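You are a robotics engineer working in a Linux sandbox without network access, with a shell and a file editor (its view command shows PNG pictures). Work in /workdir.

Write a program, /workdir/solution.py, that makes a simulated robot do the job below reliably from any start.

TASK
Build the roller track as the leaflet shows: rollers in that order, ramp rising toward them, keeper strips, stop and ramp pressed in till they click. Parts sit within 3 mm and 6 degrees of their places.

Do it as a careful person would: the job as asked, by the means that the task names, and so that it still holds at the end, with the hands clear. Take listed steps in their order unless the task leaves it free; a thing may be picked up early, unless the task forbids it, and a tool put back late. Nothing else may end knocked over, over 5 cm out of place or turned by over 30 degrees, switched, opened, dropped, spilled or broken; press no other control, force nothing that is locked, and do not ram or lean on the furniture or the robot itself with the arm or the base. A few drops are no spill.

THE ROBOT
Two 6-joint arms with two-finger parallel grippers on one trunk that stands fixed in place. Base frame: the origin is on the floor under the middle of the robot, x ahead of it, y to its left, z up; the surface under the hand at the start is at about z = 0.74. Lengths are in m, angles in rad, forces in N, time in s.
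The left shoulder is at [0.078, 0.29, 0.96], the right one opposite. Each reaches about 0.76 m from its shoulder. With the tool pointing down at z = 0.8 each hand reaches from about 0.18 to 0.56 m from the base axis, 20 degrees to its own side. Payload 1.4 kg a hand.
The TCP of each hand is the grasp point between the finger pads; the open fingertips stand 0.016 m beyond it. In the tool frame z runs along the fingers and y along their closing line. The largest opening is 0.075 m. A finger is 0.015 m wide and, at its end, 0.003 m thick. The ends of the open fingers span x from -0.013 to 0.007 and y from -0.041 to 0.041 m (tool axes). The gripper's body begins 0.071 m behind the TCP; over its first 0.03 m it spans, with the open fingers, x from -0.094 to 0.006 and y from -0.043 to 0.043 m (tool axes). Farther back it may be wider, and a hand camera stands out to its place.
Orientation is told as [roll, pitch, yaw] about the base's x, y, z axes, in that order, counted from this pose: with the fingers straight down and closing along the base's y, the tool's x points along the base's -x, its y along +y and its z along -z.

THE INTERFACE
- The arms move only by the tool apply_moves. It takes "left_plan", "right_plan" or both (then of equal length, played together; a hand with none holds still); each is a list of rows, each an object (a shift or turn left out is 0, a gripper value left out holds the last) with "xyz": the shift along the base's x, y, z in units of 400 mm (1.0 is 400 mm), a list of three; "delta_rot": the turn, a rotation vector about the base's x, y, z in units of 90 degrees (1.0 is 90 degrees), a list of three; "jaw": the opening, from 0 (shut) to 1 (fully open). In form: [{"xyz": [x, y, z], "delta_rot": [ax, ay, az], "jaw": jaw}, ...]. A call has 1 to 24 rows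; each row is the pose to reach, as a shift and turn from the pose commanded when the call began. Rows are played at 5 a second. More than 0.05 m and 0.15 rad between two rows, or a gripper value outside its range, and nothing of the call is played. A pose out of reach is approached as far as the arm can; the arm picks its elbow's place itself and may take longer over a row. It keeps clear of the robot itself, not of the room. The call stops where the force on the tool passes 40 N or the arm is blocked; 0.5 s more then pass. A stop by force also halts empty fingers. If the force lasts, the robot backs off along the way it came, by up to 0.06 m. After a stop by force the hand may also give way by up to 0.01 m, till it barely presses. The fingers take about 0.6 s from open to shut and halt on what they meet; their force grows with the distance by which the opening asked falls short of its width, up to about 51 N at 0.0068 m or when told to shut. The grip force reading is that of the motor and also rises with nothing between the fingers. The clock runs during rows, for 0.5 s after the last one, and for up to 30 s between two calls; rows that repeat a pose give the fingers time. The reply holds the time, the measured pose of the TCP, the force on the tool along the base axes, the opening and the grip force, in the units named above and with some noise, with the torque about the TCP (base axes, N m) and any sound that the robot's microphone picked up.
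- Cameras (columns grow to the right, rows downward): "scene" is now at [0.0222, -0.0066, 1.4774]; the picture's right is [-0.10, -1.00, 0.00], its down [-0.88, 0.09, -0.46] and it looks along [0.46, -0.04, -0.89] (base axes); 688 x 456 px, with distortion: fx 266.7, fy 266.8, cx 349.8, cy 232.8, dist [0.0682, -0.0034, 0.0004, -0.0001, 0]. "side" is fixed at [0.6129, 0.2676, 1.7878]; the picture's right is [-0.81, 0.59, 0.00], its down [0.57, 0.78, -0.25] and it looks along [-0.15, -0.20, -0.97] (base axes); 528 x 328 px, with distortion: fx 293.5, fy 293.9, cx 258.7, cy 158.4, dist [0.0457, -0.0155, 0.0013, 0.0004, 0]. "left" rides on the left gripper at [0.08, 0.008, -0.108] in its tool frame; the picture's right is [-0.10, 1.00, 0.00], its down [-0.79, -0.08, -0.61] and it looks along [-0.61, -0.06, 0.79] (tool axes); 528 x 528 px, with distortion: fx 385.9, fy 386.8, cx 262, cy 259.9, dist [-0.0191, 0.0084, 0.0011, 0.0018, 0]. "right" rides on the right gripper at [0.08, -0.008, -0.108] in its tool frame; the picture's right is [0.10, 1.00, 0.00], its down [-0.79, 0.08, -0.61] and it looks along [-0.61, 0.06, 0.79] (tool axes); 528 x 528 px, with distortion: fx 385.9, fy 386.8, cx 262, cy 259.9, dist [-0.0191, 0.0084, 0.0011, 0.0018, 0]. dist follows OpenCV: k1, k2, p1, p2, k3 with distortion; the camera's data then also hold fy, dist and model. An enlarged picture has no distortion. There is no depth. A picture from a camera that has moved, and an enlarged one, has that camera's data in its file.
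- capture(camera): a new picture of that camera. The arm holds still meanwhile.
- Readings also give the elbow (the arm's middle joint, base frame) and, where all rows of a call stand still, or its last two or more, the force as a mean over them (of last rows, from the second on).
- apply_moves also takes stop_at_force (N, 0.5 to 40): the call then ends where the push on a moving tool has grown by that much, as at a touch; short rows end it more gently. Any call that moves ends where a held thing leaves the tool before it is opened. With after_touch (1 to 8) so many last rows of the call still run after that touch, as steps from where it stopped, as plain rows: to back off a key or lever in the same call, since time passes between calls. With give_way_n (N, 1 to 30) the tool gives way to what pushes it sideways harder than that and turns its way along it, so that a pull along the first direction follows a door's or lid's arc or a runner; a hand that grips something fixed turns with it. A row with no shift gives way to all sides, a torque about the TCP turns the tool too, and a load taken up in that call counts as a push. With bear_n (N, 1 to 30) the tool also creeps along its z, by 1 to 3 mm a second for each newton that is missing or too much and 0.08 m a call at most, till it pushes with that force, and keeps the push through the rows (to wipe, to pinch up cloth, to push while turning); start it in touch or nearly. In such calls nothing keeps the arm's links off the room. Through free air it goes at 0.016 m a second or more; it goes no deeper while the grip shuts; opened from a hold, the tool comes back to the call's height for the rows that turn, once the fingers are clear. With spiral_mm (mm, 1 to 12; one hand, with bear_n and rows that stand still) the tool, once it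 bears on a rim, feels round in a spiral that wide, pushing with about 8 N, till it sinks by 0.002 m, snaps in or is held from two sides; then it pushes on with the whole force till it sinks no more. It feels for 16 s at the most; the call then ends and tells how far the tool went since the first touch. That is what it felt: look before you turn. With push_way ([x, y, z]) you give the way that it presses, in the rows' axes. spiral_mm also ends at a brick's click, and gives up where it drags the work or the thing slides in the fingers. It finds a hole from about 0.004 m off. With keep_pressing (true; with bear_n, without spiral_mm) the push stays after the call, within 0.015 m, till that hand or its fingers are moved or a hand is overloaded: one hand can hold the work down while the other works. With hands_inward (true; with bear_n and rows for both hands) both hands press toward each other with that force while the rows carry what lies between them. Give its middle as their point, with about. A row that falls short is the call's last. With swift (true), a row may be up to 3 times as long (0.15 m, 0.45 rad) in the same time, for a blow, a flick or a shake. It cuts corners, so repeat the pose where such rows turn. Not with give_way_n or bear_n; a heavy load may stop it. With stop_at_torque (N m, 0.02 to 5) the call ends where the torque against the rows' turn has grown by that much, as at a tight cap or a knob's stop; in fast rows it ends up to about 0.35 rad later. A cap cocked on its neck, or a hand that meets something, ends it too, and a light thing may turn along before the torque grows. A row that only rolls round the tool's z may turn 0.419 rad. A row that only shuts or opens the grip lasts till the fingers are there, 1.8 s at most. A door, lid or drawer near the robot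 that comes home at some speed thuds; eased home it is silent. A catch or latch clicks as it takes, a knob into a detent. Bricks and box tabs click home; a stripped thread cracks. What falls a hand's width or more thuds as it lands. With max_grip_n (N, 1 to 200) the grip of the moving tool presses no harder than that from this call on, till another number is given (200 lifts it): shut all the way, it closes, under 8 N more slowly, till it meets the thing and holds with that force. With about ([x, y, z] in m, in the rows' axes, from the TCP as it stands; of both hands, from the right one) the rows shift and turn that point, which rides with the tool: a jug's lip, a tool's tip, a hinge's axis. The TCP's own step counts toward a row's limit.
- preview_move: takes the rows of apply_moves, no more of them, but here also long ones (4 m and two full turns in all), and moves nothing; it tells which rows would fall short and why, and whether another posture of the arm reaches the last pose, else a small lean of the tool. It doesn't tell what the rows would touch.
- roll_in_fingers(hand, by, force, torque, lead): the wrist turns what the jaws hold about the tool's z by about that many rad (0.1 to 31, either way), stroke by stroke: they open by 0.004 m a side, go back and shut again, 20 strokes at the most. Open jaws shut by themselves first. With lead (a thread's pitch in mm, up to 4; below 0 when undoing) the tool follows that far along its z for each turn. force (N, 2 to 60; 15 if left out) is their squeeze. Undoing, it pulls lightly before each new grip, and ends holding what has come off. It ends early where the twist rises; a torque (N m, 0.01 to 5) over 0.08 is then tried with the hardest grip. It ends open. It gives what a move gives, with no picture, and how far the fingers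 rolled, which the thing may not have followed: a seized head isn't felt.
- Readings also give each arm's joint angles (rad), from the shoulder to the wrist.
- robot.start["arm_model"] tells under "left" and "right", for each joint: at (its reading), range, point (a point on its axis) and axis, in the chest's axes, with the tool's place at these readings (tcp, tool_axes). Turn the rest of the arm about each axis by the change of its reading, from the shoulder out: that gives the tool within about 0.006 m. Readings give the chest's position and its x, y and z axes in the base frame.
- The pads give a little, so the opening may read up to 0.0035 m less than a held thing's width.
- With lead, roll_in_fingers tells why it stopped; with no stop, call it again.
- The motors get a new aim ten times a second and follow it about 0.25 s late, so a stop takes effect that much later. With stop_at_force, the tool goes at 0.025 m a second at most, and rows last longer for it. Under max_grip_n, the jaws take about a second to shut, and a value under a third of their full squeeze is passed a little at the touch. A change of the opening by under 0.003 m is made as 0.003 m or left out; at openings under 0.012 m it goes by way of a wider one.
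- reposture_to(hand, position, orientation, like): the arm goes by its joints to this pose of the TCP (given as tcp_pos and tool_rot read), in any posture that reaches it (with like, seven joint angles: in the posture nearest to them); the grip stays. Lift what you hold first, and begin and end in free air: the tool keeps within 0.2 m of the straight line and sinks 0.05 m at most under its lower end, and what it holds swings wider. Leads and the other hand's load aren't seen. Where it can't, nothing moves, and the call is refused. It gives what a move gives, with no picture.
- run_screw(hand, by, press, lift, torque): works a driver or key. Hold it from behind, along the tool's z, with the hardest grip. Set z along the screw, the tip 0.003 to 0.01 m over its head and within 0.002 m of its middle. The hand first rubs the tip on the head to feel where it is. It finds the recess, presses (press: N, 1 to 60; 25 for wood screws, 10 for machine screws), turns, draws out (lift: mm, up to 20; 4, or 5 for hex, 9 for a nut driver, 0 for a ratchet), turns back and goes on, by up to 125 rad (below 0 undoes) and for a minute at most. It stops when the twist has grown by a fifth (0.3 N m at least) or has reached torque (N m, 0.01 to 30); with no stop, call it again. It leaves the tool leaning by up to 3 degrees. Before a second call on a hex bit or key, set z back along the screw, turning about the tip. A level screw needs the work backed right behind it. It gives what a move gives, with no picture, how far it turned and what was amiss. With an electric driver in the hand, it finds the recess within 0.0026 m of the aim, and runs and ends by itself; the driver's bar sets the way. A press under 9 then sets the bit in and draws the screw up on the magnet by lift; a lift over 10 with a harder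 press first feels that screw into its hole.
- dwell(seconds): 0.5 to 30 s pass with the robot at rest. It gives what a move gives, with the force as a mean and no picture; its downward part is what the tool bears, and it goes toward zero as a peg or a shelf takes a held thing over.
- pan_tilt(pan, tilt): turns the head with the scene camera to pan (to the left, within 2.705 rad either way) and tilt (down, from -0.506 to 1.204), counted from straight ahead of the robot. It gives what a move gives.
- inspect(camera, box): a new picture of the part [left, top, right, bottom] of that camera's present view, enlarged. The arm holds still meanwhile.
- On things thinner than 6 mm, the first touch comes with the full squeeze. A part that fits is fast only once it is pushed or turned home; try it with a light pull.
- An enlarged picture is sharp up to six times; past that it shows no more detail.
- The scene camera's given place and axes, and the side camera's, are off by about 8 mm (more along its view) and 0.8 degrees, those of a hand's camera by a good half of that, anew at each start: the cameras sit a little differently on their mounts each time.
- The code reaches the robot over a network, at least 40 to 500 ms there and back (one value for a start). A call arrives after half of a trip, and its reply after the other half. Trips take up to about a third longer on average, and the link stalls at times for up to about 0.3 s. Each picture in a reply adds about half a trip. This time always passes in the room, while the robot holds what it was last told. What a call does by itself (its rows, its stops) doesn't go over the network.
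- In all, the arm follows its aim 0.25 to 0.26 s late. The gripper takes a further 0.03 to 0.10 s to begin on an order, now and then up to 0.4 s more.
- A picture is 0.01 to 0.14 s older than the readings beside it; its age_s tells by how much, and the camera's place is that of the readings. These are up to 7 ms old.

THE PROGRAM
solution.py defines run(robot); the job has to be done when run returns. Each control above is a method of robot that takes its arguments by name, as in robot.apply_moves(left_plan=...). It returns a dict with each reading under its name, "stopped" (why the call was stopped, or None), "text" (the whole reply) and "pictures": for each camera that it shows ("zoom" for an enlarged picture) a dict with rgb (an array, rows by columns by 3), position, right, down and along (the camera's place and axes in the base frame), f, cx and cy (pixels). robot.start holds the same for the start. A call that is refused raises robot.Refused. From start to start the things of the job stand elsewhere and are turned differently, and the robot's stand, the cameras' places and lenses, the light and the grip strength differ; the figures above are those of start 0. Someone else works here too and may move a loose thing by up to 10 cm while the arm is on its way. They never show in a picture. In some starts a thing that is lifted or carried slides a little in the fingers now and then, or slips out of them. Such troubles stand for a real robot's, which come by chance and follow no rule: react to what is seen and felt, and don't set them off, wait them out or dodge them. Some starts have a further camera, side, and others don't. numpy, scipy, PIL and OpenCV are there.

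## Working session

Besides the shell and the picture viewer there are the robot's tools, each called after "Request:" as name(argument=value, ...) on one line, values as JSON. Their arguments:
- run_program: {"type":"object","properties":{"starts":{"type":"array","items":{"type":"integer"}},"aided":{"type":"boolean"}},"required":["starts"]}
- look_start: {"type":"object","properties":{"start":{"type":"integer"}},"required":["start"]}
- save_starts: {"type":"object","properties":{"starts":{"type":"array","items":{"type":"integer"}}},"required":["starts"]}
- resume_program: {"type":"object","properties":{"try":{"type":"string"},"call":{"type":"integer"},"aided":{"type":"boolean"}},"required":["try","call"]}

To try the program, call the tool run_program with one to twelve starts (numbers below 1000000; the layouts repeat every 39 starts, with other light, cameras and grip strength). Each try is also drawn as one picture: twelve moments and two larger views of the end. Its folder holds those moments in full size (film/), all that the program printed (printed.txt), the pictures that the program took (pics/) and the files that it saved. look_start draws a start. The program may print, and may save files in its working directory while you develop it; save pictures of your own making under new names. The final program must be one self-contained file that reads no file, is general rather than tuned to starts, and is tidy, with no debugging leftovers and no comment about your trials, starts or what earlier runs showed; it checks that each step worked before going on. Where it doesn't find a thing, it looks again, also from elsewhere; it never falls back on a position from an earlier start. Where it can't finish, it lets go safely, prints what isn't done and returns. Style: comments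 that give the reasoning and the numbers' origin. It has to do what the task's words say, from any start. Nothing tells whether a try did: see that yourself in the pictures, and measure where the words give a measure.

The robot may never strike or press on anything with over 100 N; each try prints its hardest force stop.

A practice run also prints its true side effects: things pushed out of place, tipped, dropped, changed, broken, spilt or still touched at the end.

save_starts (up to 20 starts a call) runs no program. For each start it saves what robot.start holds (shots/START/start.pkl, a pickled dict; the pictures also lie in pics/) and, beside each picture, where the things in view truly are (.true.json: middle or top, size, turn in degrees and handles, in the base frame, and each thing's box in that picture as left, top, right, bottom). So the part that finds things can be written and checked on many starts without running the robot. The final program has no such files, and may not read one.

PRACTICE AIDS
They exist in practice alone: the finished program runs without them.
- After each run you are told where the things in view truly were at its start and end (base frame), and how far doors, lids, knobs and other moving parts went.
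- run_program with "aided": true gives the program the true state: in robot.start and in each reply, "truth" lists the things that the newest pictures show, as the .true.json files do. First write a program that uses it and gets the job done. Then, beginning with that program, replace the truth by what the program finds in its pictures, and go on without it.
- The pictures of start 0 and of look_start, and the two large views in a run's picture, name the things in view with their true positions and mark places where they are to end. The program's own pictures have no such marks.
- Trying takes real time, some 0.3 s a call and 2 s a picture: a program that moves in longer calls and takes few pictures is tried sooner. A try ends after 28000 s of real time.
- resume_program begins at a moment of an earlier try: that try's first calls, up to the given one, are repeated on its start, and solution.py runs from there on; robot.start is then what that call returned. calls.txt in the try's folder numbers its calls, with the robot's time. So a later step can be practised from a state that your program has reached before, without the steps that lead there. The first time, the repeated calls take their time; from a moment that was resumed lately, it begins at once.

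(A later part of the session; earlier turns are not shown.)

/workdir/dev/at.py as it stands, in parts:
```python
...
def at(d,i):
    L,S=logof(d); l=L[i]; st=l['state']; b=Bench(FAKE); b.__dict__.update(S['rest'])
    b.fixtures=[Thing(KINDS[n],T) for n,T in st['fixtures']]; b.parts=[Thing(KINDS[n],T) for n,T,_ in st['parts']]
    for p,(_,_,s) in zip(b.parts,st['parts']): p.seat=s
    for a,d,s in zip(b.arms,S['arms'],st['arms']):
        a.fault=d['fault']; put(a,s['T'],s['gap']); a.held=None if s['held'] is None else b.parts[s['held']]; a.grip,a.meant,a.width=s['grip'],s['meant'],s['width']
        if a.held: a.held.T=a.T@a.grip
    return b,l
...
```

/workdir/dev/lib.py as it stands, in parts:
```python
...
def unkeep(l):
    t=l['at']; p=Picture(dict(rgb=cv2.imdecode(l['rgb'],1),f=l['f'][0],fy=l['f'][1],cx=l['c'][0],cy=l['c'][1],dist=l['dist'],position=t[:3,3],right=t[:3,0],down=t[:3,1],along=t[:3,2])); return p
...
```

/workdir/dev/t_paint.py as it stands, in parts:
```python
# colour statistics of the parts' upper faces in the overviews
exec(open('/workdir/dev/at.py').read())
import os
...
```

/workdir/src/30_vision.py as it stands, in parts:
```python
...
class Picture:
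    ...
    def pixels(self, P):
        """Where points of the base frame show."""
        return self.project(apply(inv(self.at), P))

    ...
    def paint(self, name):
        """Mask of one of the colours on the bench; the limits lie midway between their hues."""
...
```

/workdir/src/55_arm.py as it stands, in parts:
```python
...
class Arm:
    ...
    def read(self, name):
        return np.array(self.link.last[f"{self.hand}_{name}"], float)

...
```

```bash
cd /workdir; grep -n '' runs/040_start34/notes.txt | sed -n '608,1135p' | grep -v -E '^[0-9]+: +(aim|settle|slide|wall|level|low|held|channel 0|regained|eased)' | cut -c1-330 | head -170
```

```text
608:press keeper strip left 0.1 [ 0.  0. -1.]
613:   touch [ 0.3 -1.2 -0.2] [ 1.1 -0.3  5. ]
615:   press 11 [ 1.3  2.2 -3.1] [ 0.3  0.4 13.6]
616:   >> 632 apply_moves heard: snap
618:   press 18 [ 1.   2.9 -6.5] [-1.9 -1.3 21.2]
619:pressed True -0.2 [([0.485, 0.047, 0.762], -89.0, 0)]
620: drag depth 0 55 9.2
621:drag keeper strip left [ 0.689 -0.005  0.759] [ 0.67 -0.33 -0.67] [0.038 0.092 0.   ]
625: loose keeper strip [0.63 0.56 0.64 0.88 0.71] 0.71 [ 0.4 -0.5  0.2] [ 2.8 -6.5 -6.4] up 7.9
626:   #103 loose call 641
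632: channel again [0.78 0.78 0.56 0.59] [ 0.4 -0.8  0.  -0.  -0.  -0.2]
633: review [('blu*', 0.78), ('red*', 0.75), ('red*', 0.69), ('whi*', 0.8), ('whi*', 0.77), ('whi*', 0.75), ('whi*', 0.72), ('whi*', 0.68), ('kee*', 0.81), ('kee*', 0.61), ('kee', 0.72), ('kee+', 0.59), ('sto', 0.69), ('ram', 0.92)]
634:   #104 view call 656
635: drag depth 0 47 33.8
636: drag depth 1 242 9.6
637:drag keeper strip left [0.725 0.186 0.761] [ 0.63 -0.11 -0.77] [-0.049  0.049  0.   ]
639: loose keeper strip [0.81 0.46 0.82 0.83] 0.83 [-1.3 -0.  -0.6] [ 1.9 -2.6 -3.5] up 7.4
640:   #105 loose call 662
644: channel again [0.78 0.78 0.56 0.59] [ 0.4 -0.8  0.   0.   0.  -0.2]
645: review [('blu*', 0.78), ('red*', 0.75), ('red*', 0.69), ('whi*', 0.8), ('whi*', 0.77), ('whi*', 0.75), ('whi*', 0.72), ('whi*', 0.68), ('kee*', 0.81), ('kee*', 0.61), ('kee', 0.72), ('kee+', 0.61), ('sto', 0.68), ('ram', 0.92)]
646:   #106 view call 677
647: drag depth 0 61 8.4
648:drag keeper strip left [0.698 0.225 0.762] [ 0.5  -0.06 -0.87] [-0.025 -0.     0.   ]
651: loose keeper strip [0.91 0.55 0.9  0.91] 0.91 [-0.9 -0.4 -0.3] [ 0.5 -0.9 -1.2] up 7.7
652:   #107 loose call 683
656: channel again [0.78 0.78 0.56 0.6 ] [ 0.4 -0.8  0.  -0.  -0.  -0.2]
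657: review [('blu*', 0.78), ('red*', 0.75), ('red*', 0.69), ('whi*', 0.8), ('whi*', 0.77), ('whi*', 0.75), ('whi*', 0.72), ('whi*', 0.68), ('kee*', 0.81), ('kee*', 0.61), ('kee', 0.72), ('kee+', 0.6), ('sto', 0.68), ('ram', 0.92)]
658:   #108 view call 697
659: drag depth 0 62 7.3
660:drag keeper strip left [0.693 0.223 0.763] [ 0.43 -0.26 -0.87] [-0.025 -0.     0.   ]
663: loose keeper strip [0.91 0.42 0.91 0.92] 0.92 [-1.3 -0.4 -0.5] [ 0.2 -1.2  0.5] up 7.7
664:   #109 loose call 702
667: channel again [0.78 0.78 0.56 0.59] [ 0.4 -0.8  0.   0.  -0.  -0.2]
668: review [('blu*', 0.78), ('red*', 0.75), ('red*', 0.69), ('whi*', 0.8), ('whi*', 0.77), ('whi*', 0.75), ('whi*', 0.72), ('whi*', 0.68), ('kee*', 0.81), ('kee*', 0.61), ('kee', 0.73), ('kee+', 0.62), ('sto', 0.64), ('ram', 0.92)]
669:   #110 view call 716
670: drag depth 0 57 7.1
671:drag keeper strip left [0.687 0.228 0.763] [ 0.5  -0.06 -0.87] [-0.023  0.01   0.   ]
674: loose keeper strip [0.81 0.51 0.81 0.82] 0.82 [-0.1 -0.6 -0.6] [ 1.8  2.  -2.2] up 7.9
675:   #111 loose call 721
679: channel again [0.78 0.78 0.56 0.59] [ 0.4 -0.8  0.  -0.   0.  -0.2]
680: review [('blu*', 0.78), ('red*', 0.75), ('red*', 0.69), ('whi*', 0.8), ('whi*', 0.77), ('whi*', 0.75), ('whi*', 0.72), ('whi*', 0.68), ('kee*', 0.81), ('kee*', 0.61), ('kee', 0.73), ('kee+', 0.6), ('sto', 0.66), ('ram', 0.92)]
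681:   #112 view call 735
682: drag depth 0 50 7.4
683:drag keeper strip left [0.706 0.063 0.761] [ 0.6  -0.22 -0.77] [0.017 0.042 0.   ]
687: loose keeper strip [0.89 0.55 0.89 0.92] 0.92 [ 0.9 -0.3  0.2] [ 1.7 -4.  -4.6] up 7.9
688:   #113 loose call 741
692: channel again [0.78 0.78 0.56 0.58] [ 0.4 -0.8  0.  -0.  -0.  -0.2]
693: review [('blu*', 0.78), ('red*', 0.75), ('red*', 0.69), ('whi*', 0.8), ('whi*', 0.77), ('whi*', 0.75), ('whi*', 0.72), ('whi*', 0.68), ('kee*', 0.81), ('kee*', 0.61), ('kee', 0.72), ('kee+', 0.65), ('sto', 0.67), ('ram', 0.92)]
694:   #114 view call 755
695: drag depth 0 47 7.1
696:drag keeper strip left [0.687 0.258 0.763] [ 0.47  0.18 -0.87] [-0.018  0.018  0.   ]
698: loose keeper strip [0.77 0.3  0.77 0.77] 0.77 [ 0.1 -0.5 -0.3] [ 1.2  2.8 -1.8] up 8.0
699:   #115 loose call 760
704: channel again [0.78 0.78 0.56 0.59] [ 0.4 -0.8  0.  -0.   0.  -0.2]
705: review [('blu*', 0.78), ('red*', 0.75), ('red*', 0.69), ('whi*', 0.8), ('whi*', 0.77), ('whi*', 0.75), ('whi*', 0.72), ('whi*', 0.68), ('kee*', 0.81), ('kee*', 0.61), ('kee', 0.73), ('kee+', 0.63), ('sto', 0.63), ('ram', 0.92)]
706:   #116 view call 774
707: drag depth 0 58 6.0
708:drag keeper strip left [0.681 0.269 0.762] [ 0.5  -0.03 -0.87] [-0.018 -0.018  0.   ]
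710: loose keeper strip [0.9  0.55 0.89 0.9 ] 0.90 [-1.4 -0.4 -0.6] [ 0.4 -0.9 -0.1] up 7.6
711:   #117 loose call 779
715: channel again [0.78 0.78 0.55 0.59] [ 0.4 -0.8  0.  -0.   0.  -0.2]
716: review [('blu*', 0.78), ('red*', 0.75), ('red*', 0.69), ('whi*', 0.8), ('whi*', 0.77), ('whi*', 0.75), ('whi*', 0.72), ('whi*', 0.68), ('kee*', 0.81), ('kee*', 0.61), ('kee', 0.72), ('kee+', 0.59), ('sto', 0.64), ('ram', 0.92)]
717:   #118 view call 793
718: drag depth 0 54 6.0
719:pick keeper strip left cost 29.1 [0.711 0.175 0.745] w38 tip[60  3 19] dir[-0.5  -0.86  0.06] lean15
721: loose keeper strip [0.76 0.26 0.76 0.77] 0.77 [-0.3 -0.4 -0.2] [ 2.2 -1.3 -0.9] up 7.8
722:   #119 loose call 798
724: down [ 0.4 -0.2  2.6] [-1.9  0.6  5.4] open 66
725: gap 6.9 of 38.0 force 56
726:TROUBLE the fingers missed the keeper strip
727:   >> 803 apply_moves left hand out of reach, approached as far as the arm can: row 1 (row 1: the arm can't take that pose from this posture; short by 0.0 m and 0.07 rad)
734: channel again [0.78 0.78 0.56 0.58] [ 0.4 -0.8  0.  -0.  -0.  -0.2]
735: review [('blu*', 0.78), ('red*', 0.75), ('red*', 0.69), ('whi*', 0.8), ('whi*', 0.77), ('whi*', 0.75), ('whi*', 0.72), ('whi*', 0.68), ('kee*', 0.81), ('kee*', 0.61), ('kee', 0.71), ('kee+', 0.69), ('sto', 0.64), ('ram', 0.92)]
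736:   #120 view call 816
737:pick keeper strip left cost 11.0 [0.715 0.169 0.745] w38 tip[60  1 19] dir[-0.71 -0.71  0.  ] lean0
741: loose keeper strip [0.81 0.29 0.8  0.8 ] 0.80 [ 0.3 -0.1  0. ] [ 2.4 -2.  -1.3] up 7.9
742:   #121 loose call 821
745: down [0.1 0.5 2.7] [-6.4  2.   5.7] open 58
747: gap 36.2 of 38.0 force 56
749:   #122 held call 827
750:next air cost 7.5 [0.316 0.009 0.87 ]
751:to right w13 tip[ 0  0 30] dir[ 0.  0. -1.] lean0
754:   >> 831 apply_moves heard: thud | stopped in row 10 (left hand): the held thing left the tool; the commanded pose is now the measured one
755:TROUBLE stopped in row 10 (left hand): the held thing left the tool; the commanded pose is now the measured one
759: channel again [0.78 0.78 0.56 0.58] [ 0.4 -0.8  0.  -0.   0.  -0.2]
760: review [('blu*', 0.78), ('red*', 0.75), ('red*', 0.69), ('whi*', 0.8), ('whi*', 0.77), ('whi*', 0.75), ('whi*', 0.72), ('whi*', 0.68), ('kee*', 0.81), ('kee*', 0.61), ('kee', 0.71), ('sto', 0.64), ('ram+', 0.63)]
761:   #123 view call 844
762: search left 0.26 0.45 []
763:   #124 search call 847
764: search left 0.26 0.15 []
765:   #125 search call 850
766: search left 0.42 0.45 []
767:   #126 search call 853
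768: search left 0.42 0.15 []
769:   #127 search call 856
771: search left 0.6 0.45 []
772:   #128 search call 859
774: search left 0.6 0.15 []
775:   #129 search call 862
776: search right 0.26 0.45 []
777:   #130 search call 868
778: search right 0.26 0.15 []
779:   #131 search call 871
780: search right 0.6 0.45 []
781:   #132 search call 874
782: search right 0.6 0.15 []
783:   #133 search call 877
785: drag depth 0 75 12.6
786:drag keeper strip right [ 0.748 -0.296  0.761] [ 0.64  0.   -0.77] [-0.049  0.049  0.   ]
790: loose keeper strip [0.81 0.49 0.81 0.84] 0.84 [0.3 0.3 0. ] [ 0.3 -1.5 -2.3] up 7.4
791:   #134 loose call 885
794: channel again [0.78 0.78 0.56 0.59] [ 0.4 -0.8  0.  -0.  -0.  -0.2]
795: review [('blu*', 0.78), ('red*', 0.75), ('red*', 0.69), ('whi*', 0.8), ('whi*', 0.77), ('whi*', 0.75), ('whi*', 0.72), ('whi*', 0.68), ('kee*', 0.81), ('kee*', 0.61), ('kee+', 0.73), ('sto', 0.65), ('ram', 0.66)]
796:   #135 view call 900
797: search left 0.26 0.45 []
798:   #136 search call 903
799: search left 0.26 0.15 []
800:   #137 search call 906
802: search left 0.42 0.45 []
803:   #138 search call 909
804: search left 0.42 0.15 []
805:   #139 search call 912
806: search left 0.6 0.45 []
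807:   #140 search call 915
809: search left 0.6 0.15 []
810:   #141 search call 918
812: search right 0.26 0.45 []
813:   #142 search call 924
814: search right 0.26 0.15 []
815:   #143 search call 927
817: search right 0.6 0.45 []
818:   #144 search call 930
820: search right 0.6 0.15 []
821:   #145 search call 933
823: drag depth 0 63 10.7
824:drag keeper strip right [ 0.706 -0.113  0.761] [ 0.62  0.18 -0.77] [ 0.038 -0.092  0.   ]
828: loose keeper strip [0.88 0.49 0.88 0.88] 0.88 [0.3 0.1 0.1] [-0.7  1.3 -2.3] up 7.2
829:   #146 loose call 942
836: channel again [0.78 0.78 0.55 0.59] [ 0.4 -0.8  0.  -0.  -0.  -0.2]
837: review [('blu*', 0.78), ('red*', 0.75), ('red*', 0.69), ('whi*', 0.8), ('whi*', 0.77), ('whi*', 0.75), ('whi*', 0.72), ('whi*', 0.68), ('kee*', 0.81), ('kee*', 0.61), ('kee+', 0.66), ('sto', 0.64), ('ram', 0.66)]
838:   #147 view call 958
840: search left 0.26 0.45 []
841:   #148 search call 961
842: search left 0.26 0.15 []
843:   #149 search call 964
845: search left 0.42 0.45 []
846:   #150 search call 967
847: search left 0.42 0.15 []
848:   #151 search call 970
849: search left 0.6 0.45 []
850:   #152 search call 973
851: search left 0.6 0.15 []
852:   #153 search call 976
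853: search right 0.26 0.45 []
854:   #154 search call 982
855: search right 0.26 0.15 []
856:   #155 search call 985
857: search right 0.6 0.45 []
858:   #156 search call 988
859: search right 0.6 0.15 []
860:   #157 search call 991
861: drag depth 0 65 10.8
862:drag keeper strip right [ 0.708 -0.119  0.761] [ 0.62  0.17 -0.77] [ 0.038 -0.092  0.   ]
866: loose keeper strip [0.85 0.53 0.87 0.87] 0.87 [ 0.2  0.2 -0.1] [-0.5  1.8 -2.3] up 7.1
867:   #158 loose call 1000
874: channel again [0.78 0.78 0.57 0.59] [ 0.4 -0.8  0.   0.  -0.  -0.2]
875: review [('blu*', 0.78), ('red*', 0.75), ('red*', 0.69), ('whi*', 0.8), ('whi*', 0.77), ('whi*', 0.75), ('whi*', 0.72), ('whi*', 0.68), ('kee*', 0.81), ('kee*', 0.61), ('kee+', 0.75), ('sto', 0.64), ('ram', 0.65)]
876:   #159 view call 1015
877: search left 0.26 0.45 []
878:   #160 search call 1018
```

```bash
cd /workdir; cat dev/show.py | head -30; python3 dev/show.py runs/040_start34 120,123,130,131
```

```text
# show.py start|dir [tags/indices] [cols] [size]: kept pictures with their 'items' overlaid
exec(open('/workdir/dev/lib.py').read())
d=sys.argv[1] if '/' in sys.argv[1] else lastrun(sys.argv[1]); D=pickle.load(open(d+'/log.pkl','rb')); L=D['log']
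if len(sys.argv)==2: print(' '.join(f"{i}:{l['tag']}" for i,l in enumerate(L))); sys.exit()
idx=[]
for a in sys.argv[2].split(','):
    if ':' in a: x,y=a.split(':'); idx+=list(range(len(L)))[int(x or 0):int(y) if y else None]
    elif a.lstrip('-').isdigit(): idx.append(int(a)%len(L))
    else: idx+=[i for i,l in enumerate(L) if l['tag'].startswith(a)]
ims=[]; size=int(sys.argv[4]) if len(sys.argv)>4 else 528
for i in idx:
    l=L[i]; p=unkeep(l); items=[(KINDS[n].shape,inv(p.at)@T) for n,T in l.get('items',[])]
    hid=[]
    if l.get('mount') is not None: g=make_gripper(l['gap']); del g.planes[-1]; hid=[(g,inv(l['mount']),0)]
    ims.append(overlay(p,items,hid,scale=size/p.size[0],gam=.75,step=6))
mont(ims,int(sys.argv[3]) if len(sys.argv)>3 else 3,'/tmp/m.png',None,[f"{i} {L[i]['tag']}" for i in idx])
```

View /tmp/m.png

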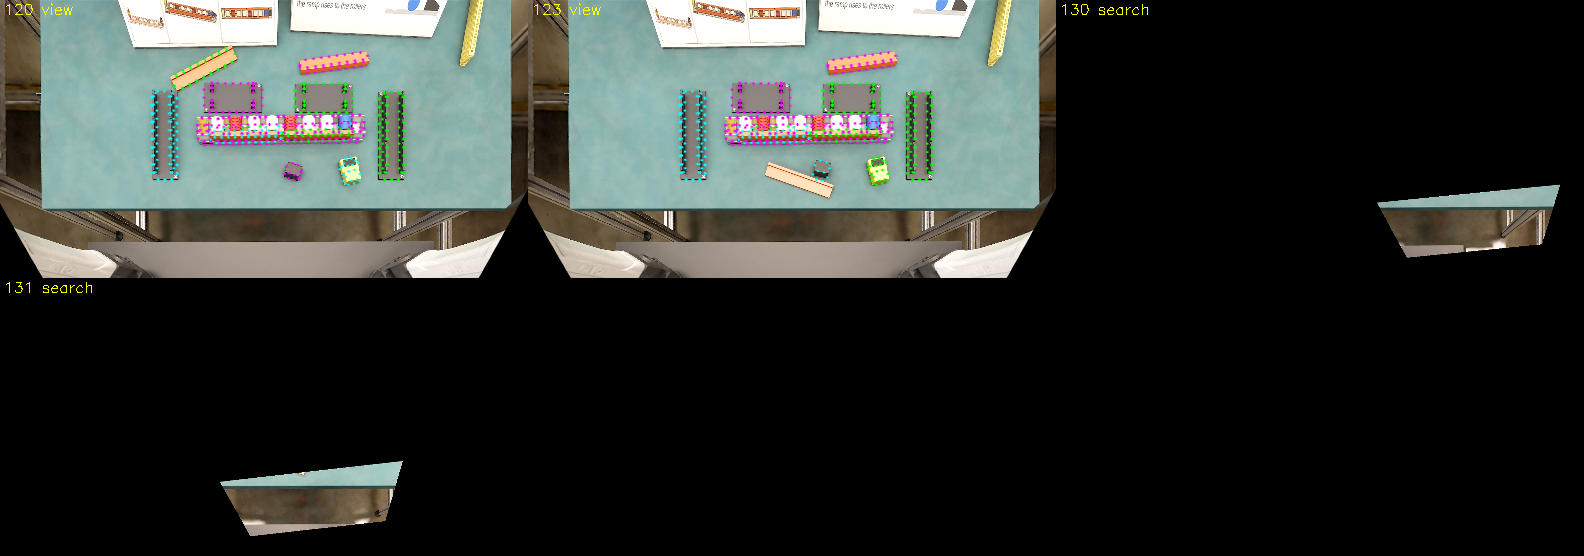

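```bash
cd /workdir; cat src/30_vision.py
```

```text
# ---------------------------------------------------------------- pictures

BINS = 8  # edge directions told apart in the coarse search
MAT_RGB = np.array([0.6, 0.94, 1.0])  # the mat's colour in a light that makes the white rollers grey


class Picture:
    """One picture with its camera: projection, and maps of where edges lie."""

    def __init__(self, data):
        self.rgb = data["rgb"]
        self.size = np.array(self.rgb.shape[1::-1])
        self.f = np.array([data["f"], data.get("fy", data["f"])], float)
        self.c = np.array([data["cx"], data["cy"]], float)
        self.dist = None if data.get("dist") is None else np.array(data["dist"], float)
        axes = np.array([data["right"], data["down"], data["along"]]).T
        self.at = pose(Rotation.from_matrix(axes).as_matrix(), data["position"])  # as it is believed to be
        # The root evens out contrast, so that black parts keep their edges.
        self.tone = cv2.GaussianBlur(np.sqrt(self.rgb.astype(np.float32) + 8), (0, 0), 0.8)
        self._nearest = self._paints = self._detail = None

    def project(self, P):
        xy = P[..., :2] / np.maximum(P[..., 2:], 1e-3)
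        if self.dist is not None:
            k1, k2, p1, p2, _ = self.dist
            x, y = xy[..., 0], xy[..., 1]
            r = np.minimum(x * x + y * y, 4.0)
            d = 1 + r * (k1 + r * k2)
            xy = np.stack([x * d + 2 * p1 * x * y + p2 * (r + 2 * x * x),
                           y * d + p1 * (r + 2 * y * y) + 2 * p2 * x * y], -1)
        return xy * self.f + self.c

    def rays(self, u):
        xy = (np.asarray(u, float).reshape(-1, 2) - self.c) / self.f
        if self.dist is not None:
            xy = cv2.undistortPoints(xy[:, None], np.eye(3), self.dist)[:, 0]
        return np.c_[xy, np.ones(len(xy))]

    def inside(self, u, border=0):
        return np.all((u >= border) & (u <= self.size - 1 - border), axis=-1)

    def pixels(self, P):
        """Where points of the base frame show."""
        return self.project(apply(inv(self.at), P))

    def ground(self, u, z):
        """The points at height z that the pixels u show."""
        ray = self.rays(u) @ self.at[:3, :3].T
        return self.at[:3, 3] + ray * (z - self.at[2, 3]) / ray[:, 2:]

    def paint(self, name):
        """Mask of one of the colours on the bench; the limits lie midway between their hues."""
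        if self._paints is None:
            rgb = cv2.GaussianBlur(self.rgb, (0, 0), 1.0).astype(np.float32)
            h, s, v = cv2.split(cv2.cvtColor(rgb, cv2.COLOR_RGB2HSV))
            mat = (h > 130) & (h < 210) & (s > 0.17) & (s < 0.6) & (v > 40)
            glare = (v > 240) & (s > 0.3)  # overexposure washes a warm colour out, and turns it toward green
            # The mat is the same in every light, so it serves to take out colour cast and exposure.
            gain = MAT_RGB / (np.median(rgb[mat], axis=0) if mat.mean() > 0.01 else 100 * MAT_RGB)
            blown = rgb.min(2) > 225
            h, s, v = cv2.split(cv2.cvtColor(rgb * gain.astype(np.float32), cv2.COLOR_RGB2HSV))
            h = (h + 40) % 360 - 40
            green = (h > 155) & (h < 208) & (s > 0.25) & ~blown
            vivid = (s > 0.4 - 0.17 * glare) & (v > 0.35)
            pale, amber = ~green & ~vivid & (s < 0.33), 36 + 7 * glare
            self._paints = {
                "mat": green & (v > 0.42), "red": vivid & (h < 8), "orange": vivid & (h >= 8) & (h < amber),
                "yellow": vivid & (h >= amber) & (h < 80 + 15 * glare), "blue": vivid & (h > 208) & (h < 245),
                "white": pale & (v > 1.1), "shaded white": pale & (v > 0.72),
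                "black": (v < 0.42) | (~green & ~vivid & (v <= 1.1))}
        return self._paints[name]

    def slopes(self):
        return [cv2.Sobel(self.tone, cv2.CV_32F, *d, scale=1 / 8) for d in ((1, 0), (0, 1))]

    def detail(self, C):
        """How far the pixels of the points C (camera's frame) stand out of their surroundings; soft shading doesn't."""
        if self._detail is None:
            self._detail = cv2.dilate(np.linalg.norm(self.tone - cv2.GaussianBlur(self.tone, (0, 0), 2.0), axis=2), np.ones((3, 3)))
        u = np.round(self.project(C)).astype(int)
        return self._detail[u[:, 1], u[:, 0]]

    @cached_property
    def grain(self):
        """The slope that noise and the mat's mottle give; an edge must stand out of it."""
        gx, gy = self.slopes()
        return max(0.035, float(np.percentile(np.sqrt((gx * gx + gy * gy).sum(2))[::3, ::3], 40)))

    def nearest_edges(self):
        """For each direction and pixel, the nearest edge pixel of about that direction."""
        if self._nearest is None:
            gx, gy = self.slopes()
            xx, xy, yy = (gx * gx).sum(2), (gx * gy).sum(2), (gy * gy).sum(2)
            angle = 0.5 * np.arctan2(2 * xy, xx - yy)
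            strength = np.sqrt(xx + yy)
            gain = 60 / self.grain
            dx, dy = [np.clip(strength * gain * f(angle), -3e4, 3e4).astype(np.int16) for f in (np.cos, np.sin)]
            edge = cv2.Canny(dx, dy, 130, 240, L2gradient=True) > 0
            self._nearest = np.full((BINS,) + edge.shape + (2,), -999, np.int16)
            for b in range(BINS):
                mask = edge & (np.abs(np.sin(angle - b * np.pi / BINS)) < 0.36)
                if mask.any():
                    label = cv2.distanceTransformWithLabels((~mask).astype(np.uint8), cv2.DIST_L2, 3,
                                                            labelType=cv2.DIST_LABEL_PIXEL)[1]
                    self._nearest[b] = np.argwhere(mask)[:, ::-1].astype(np.int16)[label - 1]
        return self._nearest

    def edge_offsets(self, u, n, reach):
        """How far along the normals n the best edge lies from the pixels u (nan: none)."""
        s = np.arange(-reach - 1.5, reach + 1.51, 0.5)
        along = np.c_[n[:, 1], -n[:, 0]]
        profile = 0
        for k in (-1.5, 0, 1.5):
            m = (u[:, None] + n[:, None] * s[:, None] + along[:, None] * k).astype(np.float32)
            profile = profile + cv2.remap(self.tone, m[..., 0], m[..., 1], cv2.INTER_LINEAR,
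                                          borderMode=cv2.BORDER_REPLICATE) / 3
        g = np.linalg.norm(profile[:, 3:] - profile[:, :-3], axis=2) / 1.5
        s = (s[3:] + s[:-3]) / 2
        mid = g[:, 1:-1]
        peak = (mid >= g[:, 2:]) & (mid > g[:, :-2]) & (mid > 1.8 * self.grain)
        merit = peak * np.minimum(mid / self.grain, 10) * np.exp(-(s[1:-1] / (0.7 * reach)) ** 2)
        j = merit.argmax(1) + 1
        i = np.arange(len(j))
        bend = np.minimum(g[i, j - 1] - 2 * g[i, j] + g[i, j + 1], -1e-6)
        return np.where(merit.max(1) > 0, s[j] + 0.25 * (g[i, j - 1] - g[i, j + 1]) / bend, np.nan)


def outline(pic, shape, T, hiders=(), step=5.0):
    """Points on the edges that show of a shape at T: places, edge directions, weights, outward directions.

    T and the poses of the hiders (shape, pose, margin) are in the camera's frame.
    """
    eye = inv(T)[:3, 3]
    E = shape.edges
    a, d = E[:, :3], E[:, 3:6] - E[:, :3]
    sight = eye - a - d / 2
    span = np.linalg.norm(np.cross(d, unit(sight)), axis=1) / np.linalg.norm(sight, axis=1) * pic.f[0] / step
    count = np.clip(np.round(span), span > 0.4, 200).astype(int)
    i = np.repeat(np.arange(len(E)), count)
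    t = (np.arange(len(i)) - np.repeat(np.cumsum(count) - count, count) + 0.75) / (count[i] + 0.5)
    P, D, E = a[i] + d[i] * t[:, None], unit(d)[i], E[i]
    n1, n2, radius = E[:, 6:9], E[:, 9:12], E[:, 12:13]
    sight = unit(eye - P)
    front1, front2 = [np.einsum("ij,ij->i", n, sight) >= 0 for n in (n1, n2)]
    out = unit(np.cross(D, sight))
    out *= np.sign(np.einsum("ij,ij->i", out, n1 + n2))[:, None]
    rim = front1 != front2
    P = P + radius * np.where(rim[:, None], out, unit(n1 + n2))
    # A rounded edge is tested where the sharp corner of its solid is.
    probe = P + radius * unit(n1 + n2) * 0.75
    w = np.where(rim, E[:, 13], E[:, 14] * front1)
    C = apply(T, P)
    keep = (w > 0) & (C[:, 2] > 0.03) & pic.inside(pic.project(C), 3)
    keep[keep] = ~shape.hides(probe[keep], eye, -0.15 * MM)
    for other, at, margin in hiders:
        back = inv(at)
        keep[keep] = ~other.hides(apply(back, C[keep]), back[:3, 3], margin)
    return P[keep], D[keep], w[keep], (out * rim[:, None])[keep]


def linearise(pic, P, D, T):
    """Pixels, edge normals, and how a small motion in the shape's frame shifts the edges."""
    C = apply(T, P)
    u = pic.project(C)
    flow = np.stack([(pic.project(C + T[:3, k] * 1e-5) - u) / 1e-5 for k in range(3)], -1)
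    t = unit(np.einsum("ijk,ik->ij", flow, D))
    n = np.c_[-t[:, 1], t[:, 0]]
    push = np.einsum("ij,ijk->ik", n, flow)
    return u, n, np.c_[push, np.cross(P, push)]


class Fit:
    """T: pose in the camera's frame. info: what the picture tells of a motion in the shape's
    frame. share: the part of the outline that lies on edges. seen: the outline's length, px."""

    def __init__(self, T, info=None, share=0.0, seen=0.0, strain=0.0):
        self.T, self.share, self.seen, self.strain = T, share, seen, strain
        self.info = np.zeros((6, 6)) if info is None else info


def search(pic, shape, T, spread, hiders, keep):
    """Coarse search round T: the best few distinct values of xi, for poses T * motion(spread @ xi)."""
    P, D, w, _ = outline(pic, shape, T, hiders, 4.0)
    if len(P) < 12:
        return []
    rng = np.random.default_rng(0)
    pick = rng.permutation(len(P))[:350]
    P, D, w = P[pick], D[pick], w[pick]
    u, n, J = linearise(pic, P, D, T)
    J = J @ spread
    sway = float(np.sqrt(np.mean((J * J).sum(1))))
    if sway < 1.0:
        return [np.zeros(spread.shape[1])]
    bins = np.round(np.arctan2(n[:, 1], n[:, 0]) / np.pi * BINS).astype(int) % BINS
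    nearest = pic.nearest_edges()
    P32, top = P.astype(np.float32), pic.size - 1

    def misses(xi, m=len(P)):
        v = xi @ spread.T
        R = (T[:3, :3] @ Rotation.from_rotvec(v[:, 3:]).as_matrix()).astype(np.float32)
        u = pic.project(P32[:m] @ R.transpose(0, 2, 1) + apply(T, v[:, :3])[:, None].astype(np.float32))
        at = np.clip(u + 0.5, 0, top).astype(int)
        return nearest[bins[:m], at[..., 1], at[..., 0]] - u

    def merit(xi, width, m=len(P)):
        miss = (misses(xi, m) ** 2).sum(2)
        return np.exp(-miss / (2 * width ** 2)) @ w[:m] / w[:m].sum() - 0.002 * (xi * xi).sum(1)

    k = spread.shape[1]
    xi = rng.normal(size=(int(np.clip(12 * sway ** 2, 60, 4000)), k)) * 1.2
    xi[0] = 0
    width = float(np.clip(sway / 4, 1.5, 7))
    xi = xi[np.argsort(-merit(xi, width, min(len(P), 160)))[:int(np.clip(5 * sway, 12, 90))]]
    for width in np.geomspace(width, 1.0, 9):
        miss = misses(xi)
        weight = w / (1 + (miss * miss).sum(2) / width ** 2) ** 2 / (width ** 2 * len(P) / 60)
        JW = J.T * weight[:, None]
        pull = JW @ (miss * n).sum(2)[..., None] - xi[..., None]
        xi = xi + np.linalg.solve(JW @ J + np.eye(k), pull)[..., 0]
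    best = []
    for x in xi[np.argsort(-merit(xi, 1.0))]:
        if all(np.sqrt(np.mean((J @ (x - y)) ** 2)) > 1.2 for y in best):
            best.append(x)
        if len(best) == keep:
            break
    return best


def refine(pic, shape, T0, spread, xi, hiders, reaches=(3.0, 2.0, 1.5)):
    """Pull the outline onto the edges next to it, to a fraction of a pixel."""
    P, D, w, out = outline(pic, shape, T0 @ motion(spread @ xi), hiders, 4.0)
    if len(P) < 12:
        return Fit(T0)
    # Neighbouring points err alike, so a whole outline counts as 40 independent ones at most.
    trust = 1 / (0.3 ** 2 * max(1.0, w.sum() / 40))
    # Blur makes a thing look a little fatter or thinner; that must not be taken for distance.
    x = np.r_[xi, 0]
    for reach in reaches:
        u, n, J = linearise(pic, P, D, T0 @ motion(spread @ x[:-1]))
        A = np.c_[J @ spread, 0.3 * np.sign((J[:, :3] * out).sum(1))]
        miss = pic.edge_offsets(u, n, reach) - A[:, -1] * x[-1]
        found = np.isfinite(miss)
        miss, step = np.nan_to_num(miss), np.zeros(len(x))
        for _ in range(3):
            weight = found * w * trust / (1 + ((miss - A @ step) / (0.4 * reach)) ** 2)
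            step = np.linalg.solve((A.T * weight) @ A + np.eye(len(x)), (A.T * weight) @ miss - x)
        x = x + step
    share = (found * w * np.exp(-0.5 * ((miss - A @ step) / 0.7) ** 2)).sum() / w.sum()
    fat = (J.T * weight) @ A[:, -1]
    info = (J.T * weight) @ J - np.outer(fat, fat) / (1 + weight @ A[:, -1] ** 2)
    return Fit(T0 @ motion(spread @ x[:-1]), info, share, 4.0 * w.sum(), float(x @ x))


def fit_shape(pic, shape, T, spread, hiders=(), keep=3):
    """The pose near T that best explains the picture.

    spread (6 x k) holds the standard motions, in the shape's frame, by which T may be off.
    """
    fits = [refine(pic, shape, T, spread, xi, hiders) for xi in search(pic, shape, T, spread, hiders, keep)]
    return max(fits, key=lambda f: f.share - 0.002 * f.strain, default=Fit(T))
```

```bash
cd /workdir; cat dev/t_paint.py; cat > /tmp/a.py <<'E'
exec(open('/workdir/dev/at.py').read())
b,l=at('runs/040_start34',123); v=unkeep(l)
u=v.pixels(np.array([0.37,-0.027,0.75])); print(u)
x,y=np.round(u).astype(int)
crop=v.rgb[y-110:y+110,x-150:x+150]
ms=[crop]+[np.repeat(v.paint(n)[y-110:y+110,x-150:x+150,None],3,2).astype(np.uint8)*255 for n in('orange','white')]
cv2.imwrite('/tmp/m.png',cv2.resize(np.hstack(ms),None,fx=1.7,fy=1.7)[...,::-1])
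print(v.rgb[y-25:y+25:2,x])
print(cv2.cvtColor(v.rgb[None,y-25:y+25:2,x],cv2.COLOR_RGB2HSV))
E
python3 /tmp/a.py
```

```text
# colour statistics of the parts' upper faces in the overviews
exec(open('/workdir/dev/at.py').read())
import os
for d in sorted(glob.glob('/workdir/runs/03[589]_start*')):
    if not os.path.exists(d+'/log.pkl'): continue
    L=pickle.load(open(d+'/log.pkl','rb'))['log']; views=[l for l in L if l['tag']=='view']
    l=views[1]; v=unkeep(l); st=l['state']
    rgb = cv2.GaussianBlur(v.rgb, (0, 0), 1.0).astype(np.float32)
    h, s0, vv = cv2.split(cv2.cvtColor(rgb, cv2.COLOR_RGB2HSV))
    mat = (h > 130) & (h < 210) & (s0 > 0.17) & (s0 < 0.6) & (vv > 40)
    gain = MAT_RGB / np.median(rgb[mat], axis=0)
    H,S,V=cv2.split(cv2.cvtColor(rgb * gain.astype(np.float32), cv2.COLOR_RGB2HSV)); H=(H+40)%360-40
    out=d[-11:].replace('_start',' ').ljust(7)
    for name in ('stop','keeper strip','white roller','red roller','blue roller'):
        m=np.zeros(S.shape,np.uint8)
        for n,T,_ in st['parts']:
            if n==name: silhouette(v,KINDS[n].shape,T,m)
        m=cv2.erode(m,disc(7))>0
        m&=V>np.percentile(V[m],70) if m.any() else False
        if m.any(): out+=' | %s h%3.0f s%.2f raw%.2f top%3.0f'%(name[:2],np.median(H[m]),np.percentile(S[m],90 if name[0]=='w' else 10),np.percentile(s0[m],90 if name[0]=='w' else 10),np.median(vv[m]))
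    print(out)
[799.6957 548.1281]
[[253 199 148]
 [255 211 164]
 [255 215 171]
 [255 219 174]
 [255 219 175]
 [255 220 177]
 [255 220 176]
 [255 218 175]
 [255 219 176]
 [255 219 174]
 [254 219 175]
 [254 219 175]
 [254 218 175]
 [255 218 174]
 [255 223 174]
 [126  48   7]
 [126 122 114]
 [116 135 129]
 [127 154 147]
 [131 163 156]
 [132 166 157]
 [133 168 161]
 [133 169 162]
 [129 167 160]
 [127 167 159]]
[[[ 15 106 253]
  [ 15  91 255]
  [ 16  84 255]
  [ 17  81 255]
  [ 17  80 255]
  [ 17  78 255]
  [ 17  79 255]
  [ 16  80 255]
  [ 16  79 255]
  [ 17  81 255]
  [ 17  79 254]
  [ 17  79 254]
  [ 16  79 254]
  [ 16  81 255]
  [ 18  81 255]
  [ 10 241 126]
  [ 20  24 126]
  [ 81  36 135]
  [ 82  45 154]
  [ 83  50 163]
  [ 82  52 166]
  [ 84  53 168]
  [ 84  54 169]
  [ 84  58 167]
  [ 84  61 167]]]
```

View /tmp/m.png

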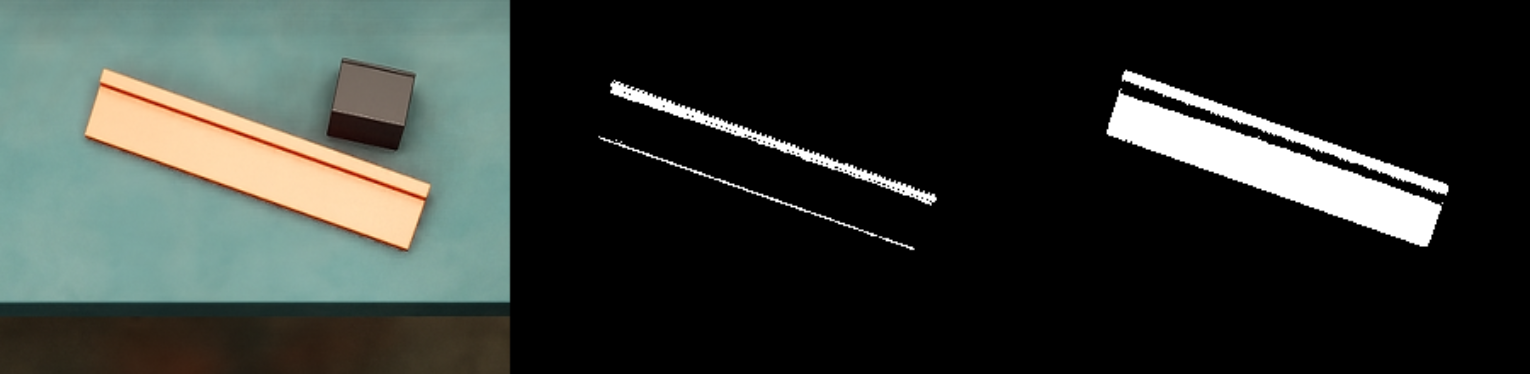

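```bash
cd /workdir; cat src/40_things.py | sed -n 1,179p; sed -n 95,135p src/25_parts.py
```

```text
# ---------------------------------------------------------------- the things on the bench

def resting(shape, down):
    """Pose of a shape that lies on the plane z = 0 with its direction `down` downward, centred."""
    down = unit(down)
    axis = np.cross(down, -UP)
    R = rot(unit(axis) * np.arccos(-down[2])) if norm(axis) > 1e-6 else rot_x(np.pi * (down[2] > 0))
    P = shape.hull @ R.T
    return pose(R, -np.r_[(P.min(0) + P.max(0))[:2] / 2, P[:, 2].min()])


class Kind:
    """downs: the directions in the part's frame that can point down when it rests.
    twins: the turns that leave it looking the same."""

    def __init__(self, name, shape, paints, downs=((0, 0, -1),), twins=(np.eye(4),)):
        self.name, self.shape, self.paints, self.twins = name, shape, paints, twins
        self.rests = [resting(shape, d) for d in downs]
        self.middle = (shape.hull.min(0) + shape.hull.max(0)) / 2
        self.skin = shape.skin(0.003)
        self.round = shape is ROLLER


# A fallen roller lies flat, or propped up on something, or askew on its axle's end (4 mm over 14 mm).
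TUMBLES = [rot_z(yaw * DEG) @ rot_x(tilt * DEG) for tilt, step in ((0, 30), (28, 30), (52, 60), (74, 60))
           for yaw in range(0, 360 if tilt else 180, step)]
HALF_TURN = pose(rot_z(np.pi))
EITHER_WAY = (np.eye(4), HALF_TURN)
SPINS = [way @ pose(rot_y(a * DEG)) for way in EITHER_WAY for a in range(-40, 41, 10)]
ROLLERS = {paints[0]: Kind(paints[0] + " roller", ROLLER, paints, twins=SPINS)
           for paints in (["blue"], ["red"], ["white", "shaded white"])}
# A lying strip rests on its head's side and its web's edge: 4 mm over 30 mm.
KEEPER = Kind("keeper strip", STRIP, ["orange"], [(0, 0, -1), (0, -30, -4), (0, 0, 1)], EITHER_WAY)
CARTON_STOP = Kind("stop", STOP, ["yellow", "black"], [(0, 0, -1), (1, 0, 0.03), (0, 1, -0.1), (0, 0, 1)], EITHER_WAY)
ENTRY_RAMP = Kind("ramp", RAMP, ["black"], [(0, 0, -1), (-1, 0, 0), (1, 0, 0), (0, 1, 0), (0, -1, 0), (11.3, 0, 29.2)])
TRACK = Kind("channel", CHANNEL, ["white"])
ROLLER_RACK = Kind("rack", RACK, ["black"])
STRIP_HOLDER = Kind("holder", HOLDER, ["black"])


class Thing:
    """A thing and its pose in the base frame. seat: its place in the channel's frame, once there.
    fast: it has been pressed home."""

    def __init__(self, kind, T, score=0.0):
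        self.kind, self.shape, self.T, self.score = kind, kind.shape, T, score
        self.seat, self.fast = None, False
        self.trail = []  # the poses that it was dragged from

    @property
    def middle(self):
        return apply(self.T, self.kind.middle)

    def lies_at(self, T):
        """Whether it has that pose, as far as one picture can tell."""
        if self.kind.round:
            return norm(self.middle - T[:3, 3]) < 0.004 and norm(np.cross(self.T[:3, 1], T[:3, 1])) < 6 * DEG
        return (norm(self.middle - apply(T, self.kind.middle)) < 0.006
                and min(apart(self.T, T @ twin)[1] for twin in self.kind.twins) < 8 * DEG)


def notch(colour, k):
    return ROLLERS[colour], shift(NOTCHES[k] * MM, 0, 25 * MM)


# The leaflet's steps: the kinds of parts with their seats. The notches count from the stop's end.
STEPS = [[notch("blue", 7), notch("red", 1), notch("red", 4)],
         [notch("white", k) for k in (0, 2, 3, 5, 6)],
         [(KEEPER, shift(x * MM, y * MM, 3 * MM)) for x in (-103, 103) for y in (-28, 28)],
         [(CARTON_STOP, shift(-225 * MM, 0, 3 * MM))],
         [(ENTRY_RAMP, shift(222 * MM, 0, 3 * MM))]]
PLACES = sum(STEPS, [])


def hiders_in(pic, things, margin=0.5 * MM):
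    back = inv(pic.at)
    return [(t.shape, back @ t.T, margin) for t in things]


def unhidden(pic, C, hiders):
    """Those of the points C (camera's frame) that show in the picture."""
    C = C[(C[:, 2] > 0.03) & pic.inside(pic.project(C), 1)]
    for other, at, margin in hiders:
        back = inv(at)
        C = C[~other.hides(apply(back, C), back[:3, 3], margin + 0.5 * MM)]
    return C


def painted(pic, kind, T, hiders):
    """The share of what shows of a part at T (camera's frame) that has its colour, and how much shows."""
    P = kind.skin[::3]
    P = P[~kind.shape.hides(P, inv(T)[:3, 3], -0.3 * MM)]
    C = unhidden(pic, apply(T, P), hiders)
    if len(C) < 8:
        return 0.0, 0.0
    u = pic.project(C)
    u = np.round(u + unit(pic.project(apply(T, kind.middle)) - u) * 1.5).astype(int).clip(0, pic.size - 1)
    hit = np.any([pic.paint(p)[u[:, 1], u[:, 0]] for p in kind.paints], axis=0)
    return float(hit.mean()), len(C) / len(P)


DRUM = np.array([rot_y(a * DEG) @ [0.018, y * MM, 0] for a in range(0, 360, 8) for y in range(-14, 15, 2)])


def sleek(pic, kind, T, hiders):
    """From 0 to 1, how well a white roller stands out. The white channel has lines and streaks enough for a
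    roller's outline almost anywhere; but there the outline is faint in places, or other edges cross the drum."""
    if kind is not ROLLERS["white"]:
        return 1.0
    P = DRUM[(unit(DRUM * [1, 0, 1]) * unit(inv(T)[:3, 3] - DRUM)).sum(1) > 0.6]
    drum = unhidden(pic, apply(T, P), [(shape, at, margin + 2.5 * MM) for shape, at, margin in hiders])
    rim = apply(T, outline(pic, ROLLER, T, hiders)[0])
    crossed = pic.detail(drum) > 0.9
    faint = pic.detail(rim) < 0.3
    return float(np.exp(-2.5 * (crossed.sum() + 1) / (len(drum) + 10) - 1.5 * faint.sum() / (len(rim) + 1)))


def play(kind, T, shift_sd, turn_sd, axes=np.eye(3), pivot=None):
    """Spread for a part at T that may be off along and about `axes`, turning about its middle or the pivot."""
    frame = pose(T[:3, :3].T @ axes, kind.middle if pivot is None else apply(inv(T), pivot))
    spread = adjoint(frame) * np.r_[np.broadcast_to(shift_sd, 3), np.broadcast_to(turn_sd, 3)]
    if kind.round:
        spread[4] = 0  # a roller's spin doesn't show
    return spread


def silhouette(pic, shape, T, canvas, value=1):
    """Paint a shape at T (base frame) into a canvas of the picture's size."""
    for V in shape.corners:
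        u = np.round(pic.pixels(apply(T, V)) * 8).astype(np.int32)
        cv2.fillConvexPoly(canvas, cv2.convexHull(u), value, shift=3)
    return canvas


def cradles(things):
    """The poses in which racks and channel can hold a roller."""
    seats = {ROLLER_RACK: RACK_SEATS, TRACK: [(x, 0, 25) for x in NOTCHES]}
    return [t.T @ shift(*np.multiply(p, MM)) for t in things for p in seats.get(t.kind, ())]


def upright(T):
    """A roller's pose with the spin that brings its z axis highest; its grasps count from there."""
    return T @ pose(rot_y(np.arctan2(T[2, 0], T[2, 2])))


def overlap(P, things):
    """How deep each set of points P (..., n, 3) reaches into the things."""
    depth = np.zeros(P.shape[:-2])
    for t in things:
        Q = apply(inv(t.T), P)
        near = np.all((Q > t.shape.hull.min(0)) & (Q < t.shape.hull.max(0)), axis=-1)
        gaps = np.zeros(near.shape)
        gaps[near] = t.shape.gap(Q[near])
        depth = np.maximum(depth, -gaps.min(-1))
    return depth


def grounded(kind, T, eye, others):
    """One picture tells little of distance: slides the part along the line of sight to the lowest place where
    it lies on the mat or on the other things. Gives that pose, and by how much it is still against nature."""
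    middle = apply(T, kind.middle)
    ray = (eye - middle) / (eye - middle)[2]
    if kind.round:
        for seat in cradles(others):
            if norm(middle + ray * (seat[2, 3] - middle[2]) - seat[:3, 3]) < 0.006 and abs(T[:3, 1] @ seat[:3, 1]) > 0.98:
                return seat, 0.0
    if kind is KEEPER and T[2, 2] > 0.97:
        for slot in [t.T @ pose(rot_z(np.pi / 2), (x * MM, 0, 4 * MM))
                     for t in others if t.kind is STRIP_HOLDER for x in HOLDER_SLOTS]:
            along, across, _ = apply(inv(slot), T[:3, 3] + ray * (slot[2, 3] - T[2, 3]))
            if abs(across) < 0.004 and abs(along) < 0.035 and abs(T[:3, 0] @ slot[:3, 1]) < 0.05:
                return slot @ shift(along, 0, 0), 0.0
    P = apply(T, kind.skin)
    lifts = TABLE - P[:, 2].min() + np.arange(0, 0.05, 0.001)
    depth = overlap(P[::2] + lifts[:, None, None] * ray, others)
    # An overlap of 1 mm is within the error of the poses. A strip can't hang in the air at both ends for long.
    k = np.argmin(lifts + 15 * np.maximum(depth - MM, 0) + 2 * depth)
    return moved(T, ray * lifts[k]), 4 * max(depth[k] - 0.002, 0) + 0.5 * (lifts[k] - lifts[0])
    for k in (1, -1):
        s.body(box(-115, 115, 22 * k, 27 * k, 4, 26), 0.0, 0.3)
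    for seat in RACK_SEATS * full:
        s.body(drum(18.08, -20, 20, 24) + seat, 1.0, 0.2)
    return s.done()


def make_holder():
    s = Shape()
    s.body(box(-42.2, 42.2, -85.3, 85.3, 0, 4), 0.8, 0.2)
    for x in HOLDER_SLOTS:
        for j, k in ((1, 1), (1, -1), (-1, 1), (-1, -1)):
            s.body(box(x + 3.4 * j, x + 8.8 * j, 54 * k, 66 * k, 4, 15.5), 0.7, 0.4)
    return s.done()


CHANNEL, ROLLER, STRIP, STOP, RAMP = make_channel(), make_roller(), make_strip(), make_stop(), make_ramp()
RACK, FULL_RACK, HOLDER = make_rack(False), make_rack(True), make_holder()

# A finger's sections in the tool frame: z, x from, x to, y from, y to (y from the pad's plane).
FINGER = [(15.8, -7, 5.7, 0, 2.7), (-12.5, -30.6, 7, 0.8, 6.6), (-34, -56, 8.1, 1.8, 14.4),
          (-48, -95, 8.7, 2.4, 23), (-71, -95, 9.3, 2.8, 23)]
TIP = FINGER[0][0] * MM
FULL_GAP = 0.075


def make_gripper(gap):
    """Fingers, body, motor and camera. Its edges are the fingers' outline as their own camera sees it."""
    s = Shape()
    g = gap / 2 / MM
    for k in (1, -1):
        cuts = [[[x, k * (g + y), z] for x in (x0, x1) for y in (y0, y1)] for z, x0, x1, y0, y1 in FINGER]
        for a, b in zip(cuts, cuts[1:]):
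            s.solid(np.array(a + b))
        s.path([(x, k * (g + y), z) for x, y, z in ((-7, 0, 15.8), (5.7, 0, 15.8), (5.7, 2.7, 15.8))], 2.0)
        s.path([(x, k * (g + y), z) for x, y, z in ((5.7, 2.7, 15.8), (7, 6.6, -12.5), (9.1, 22.1, -55.3))])
        s.path([(x, k * (g + y), z) for x, y, z in ((-7, 0, 15.8), (-30.6, 0.8, -12.5), (-39, 1.3, -22.6))])
    s.solid(box(-95, 9, -43, 43, -88, -61))
    s.solid(drum(32, -200, -88, 8)[:, [0, 2, 1]] - [44, 0, 0])
    s.solid(box(9, 108, -22, 22, -140, -98))  # the camera on its rod
    return s.done()
```

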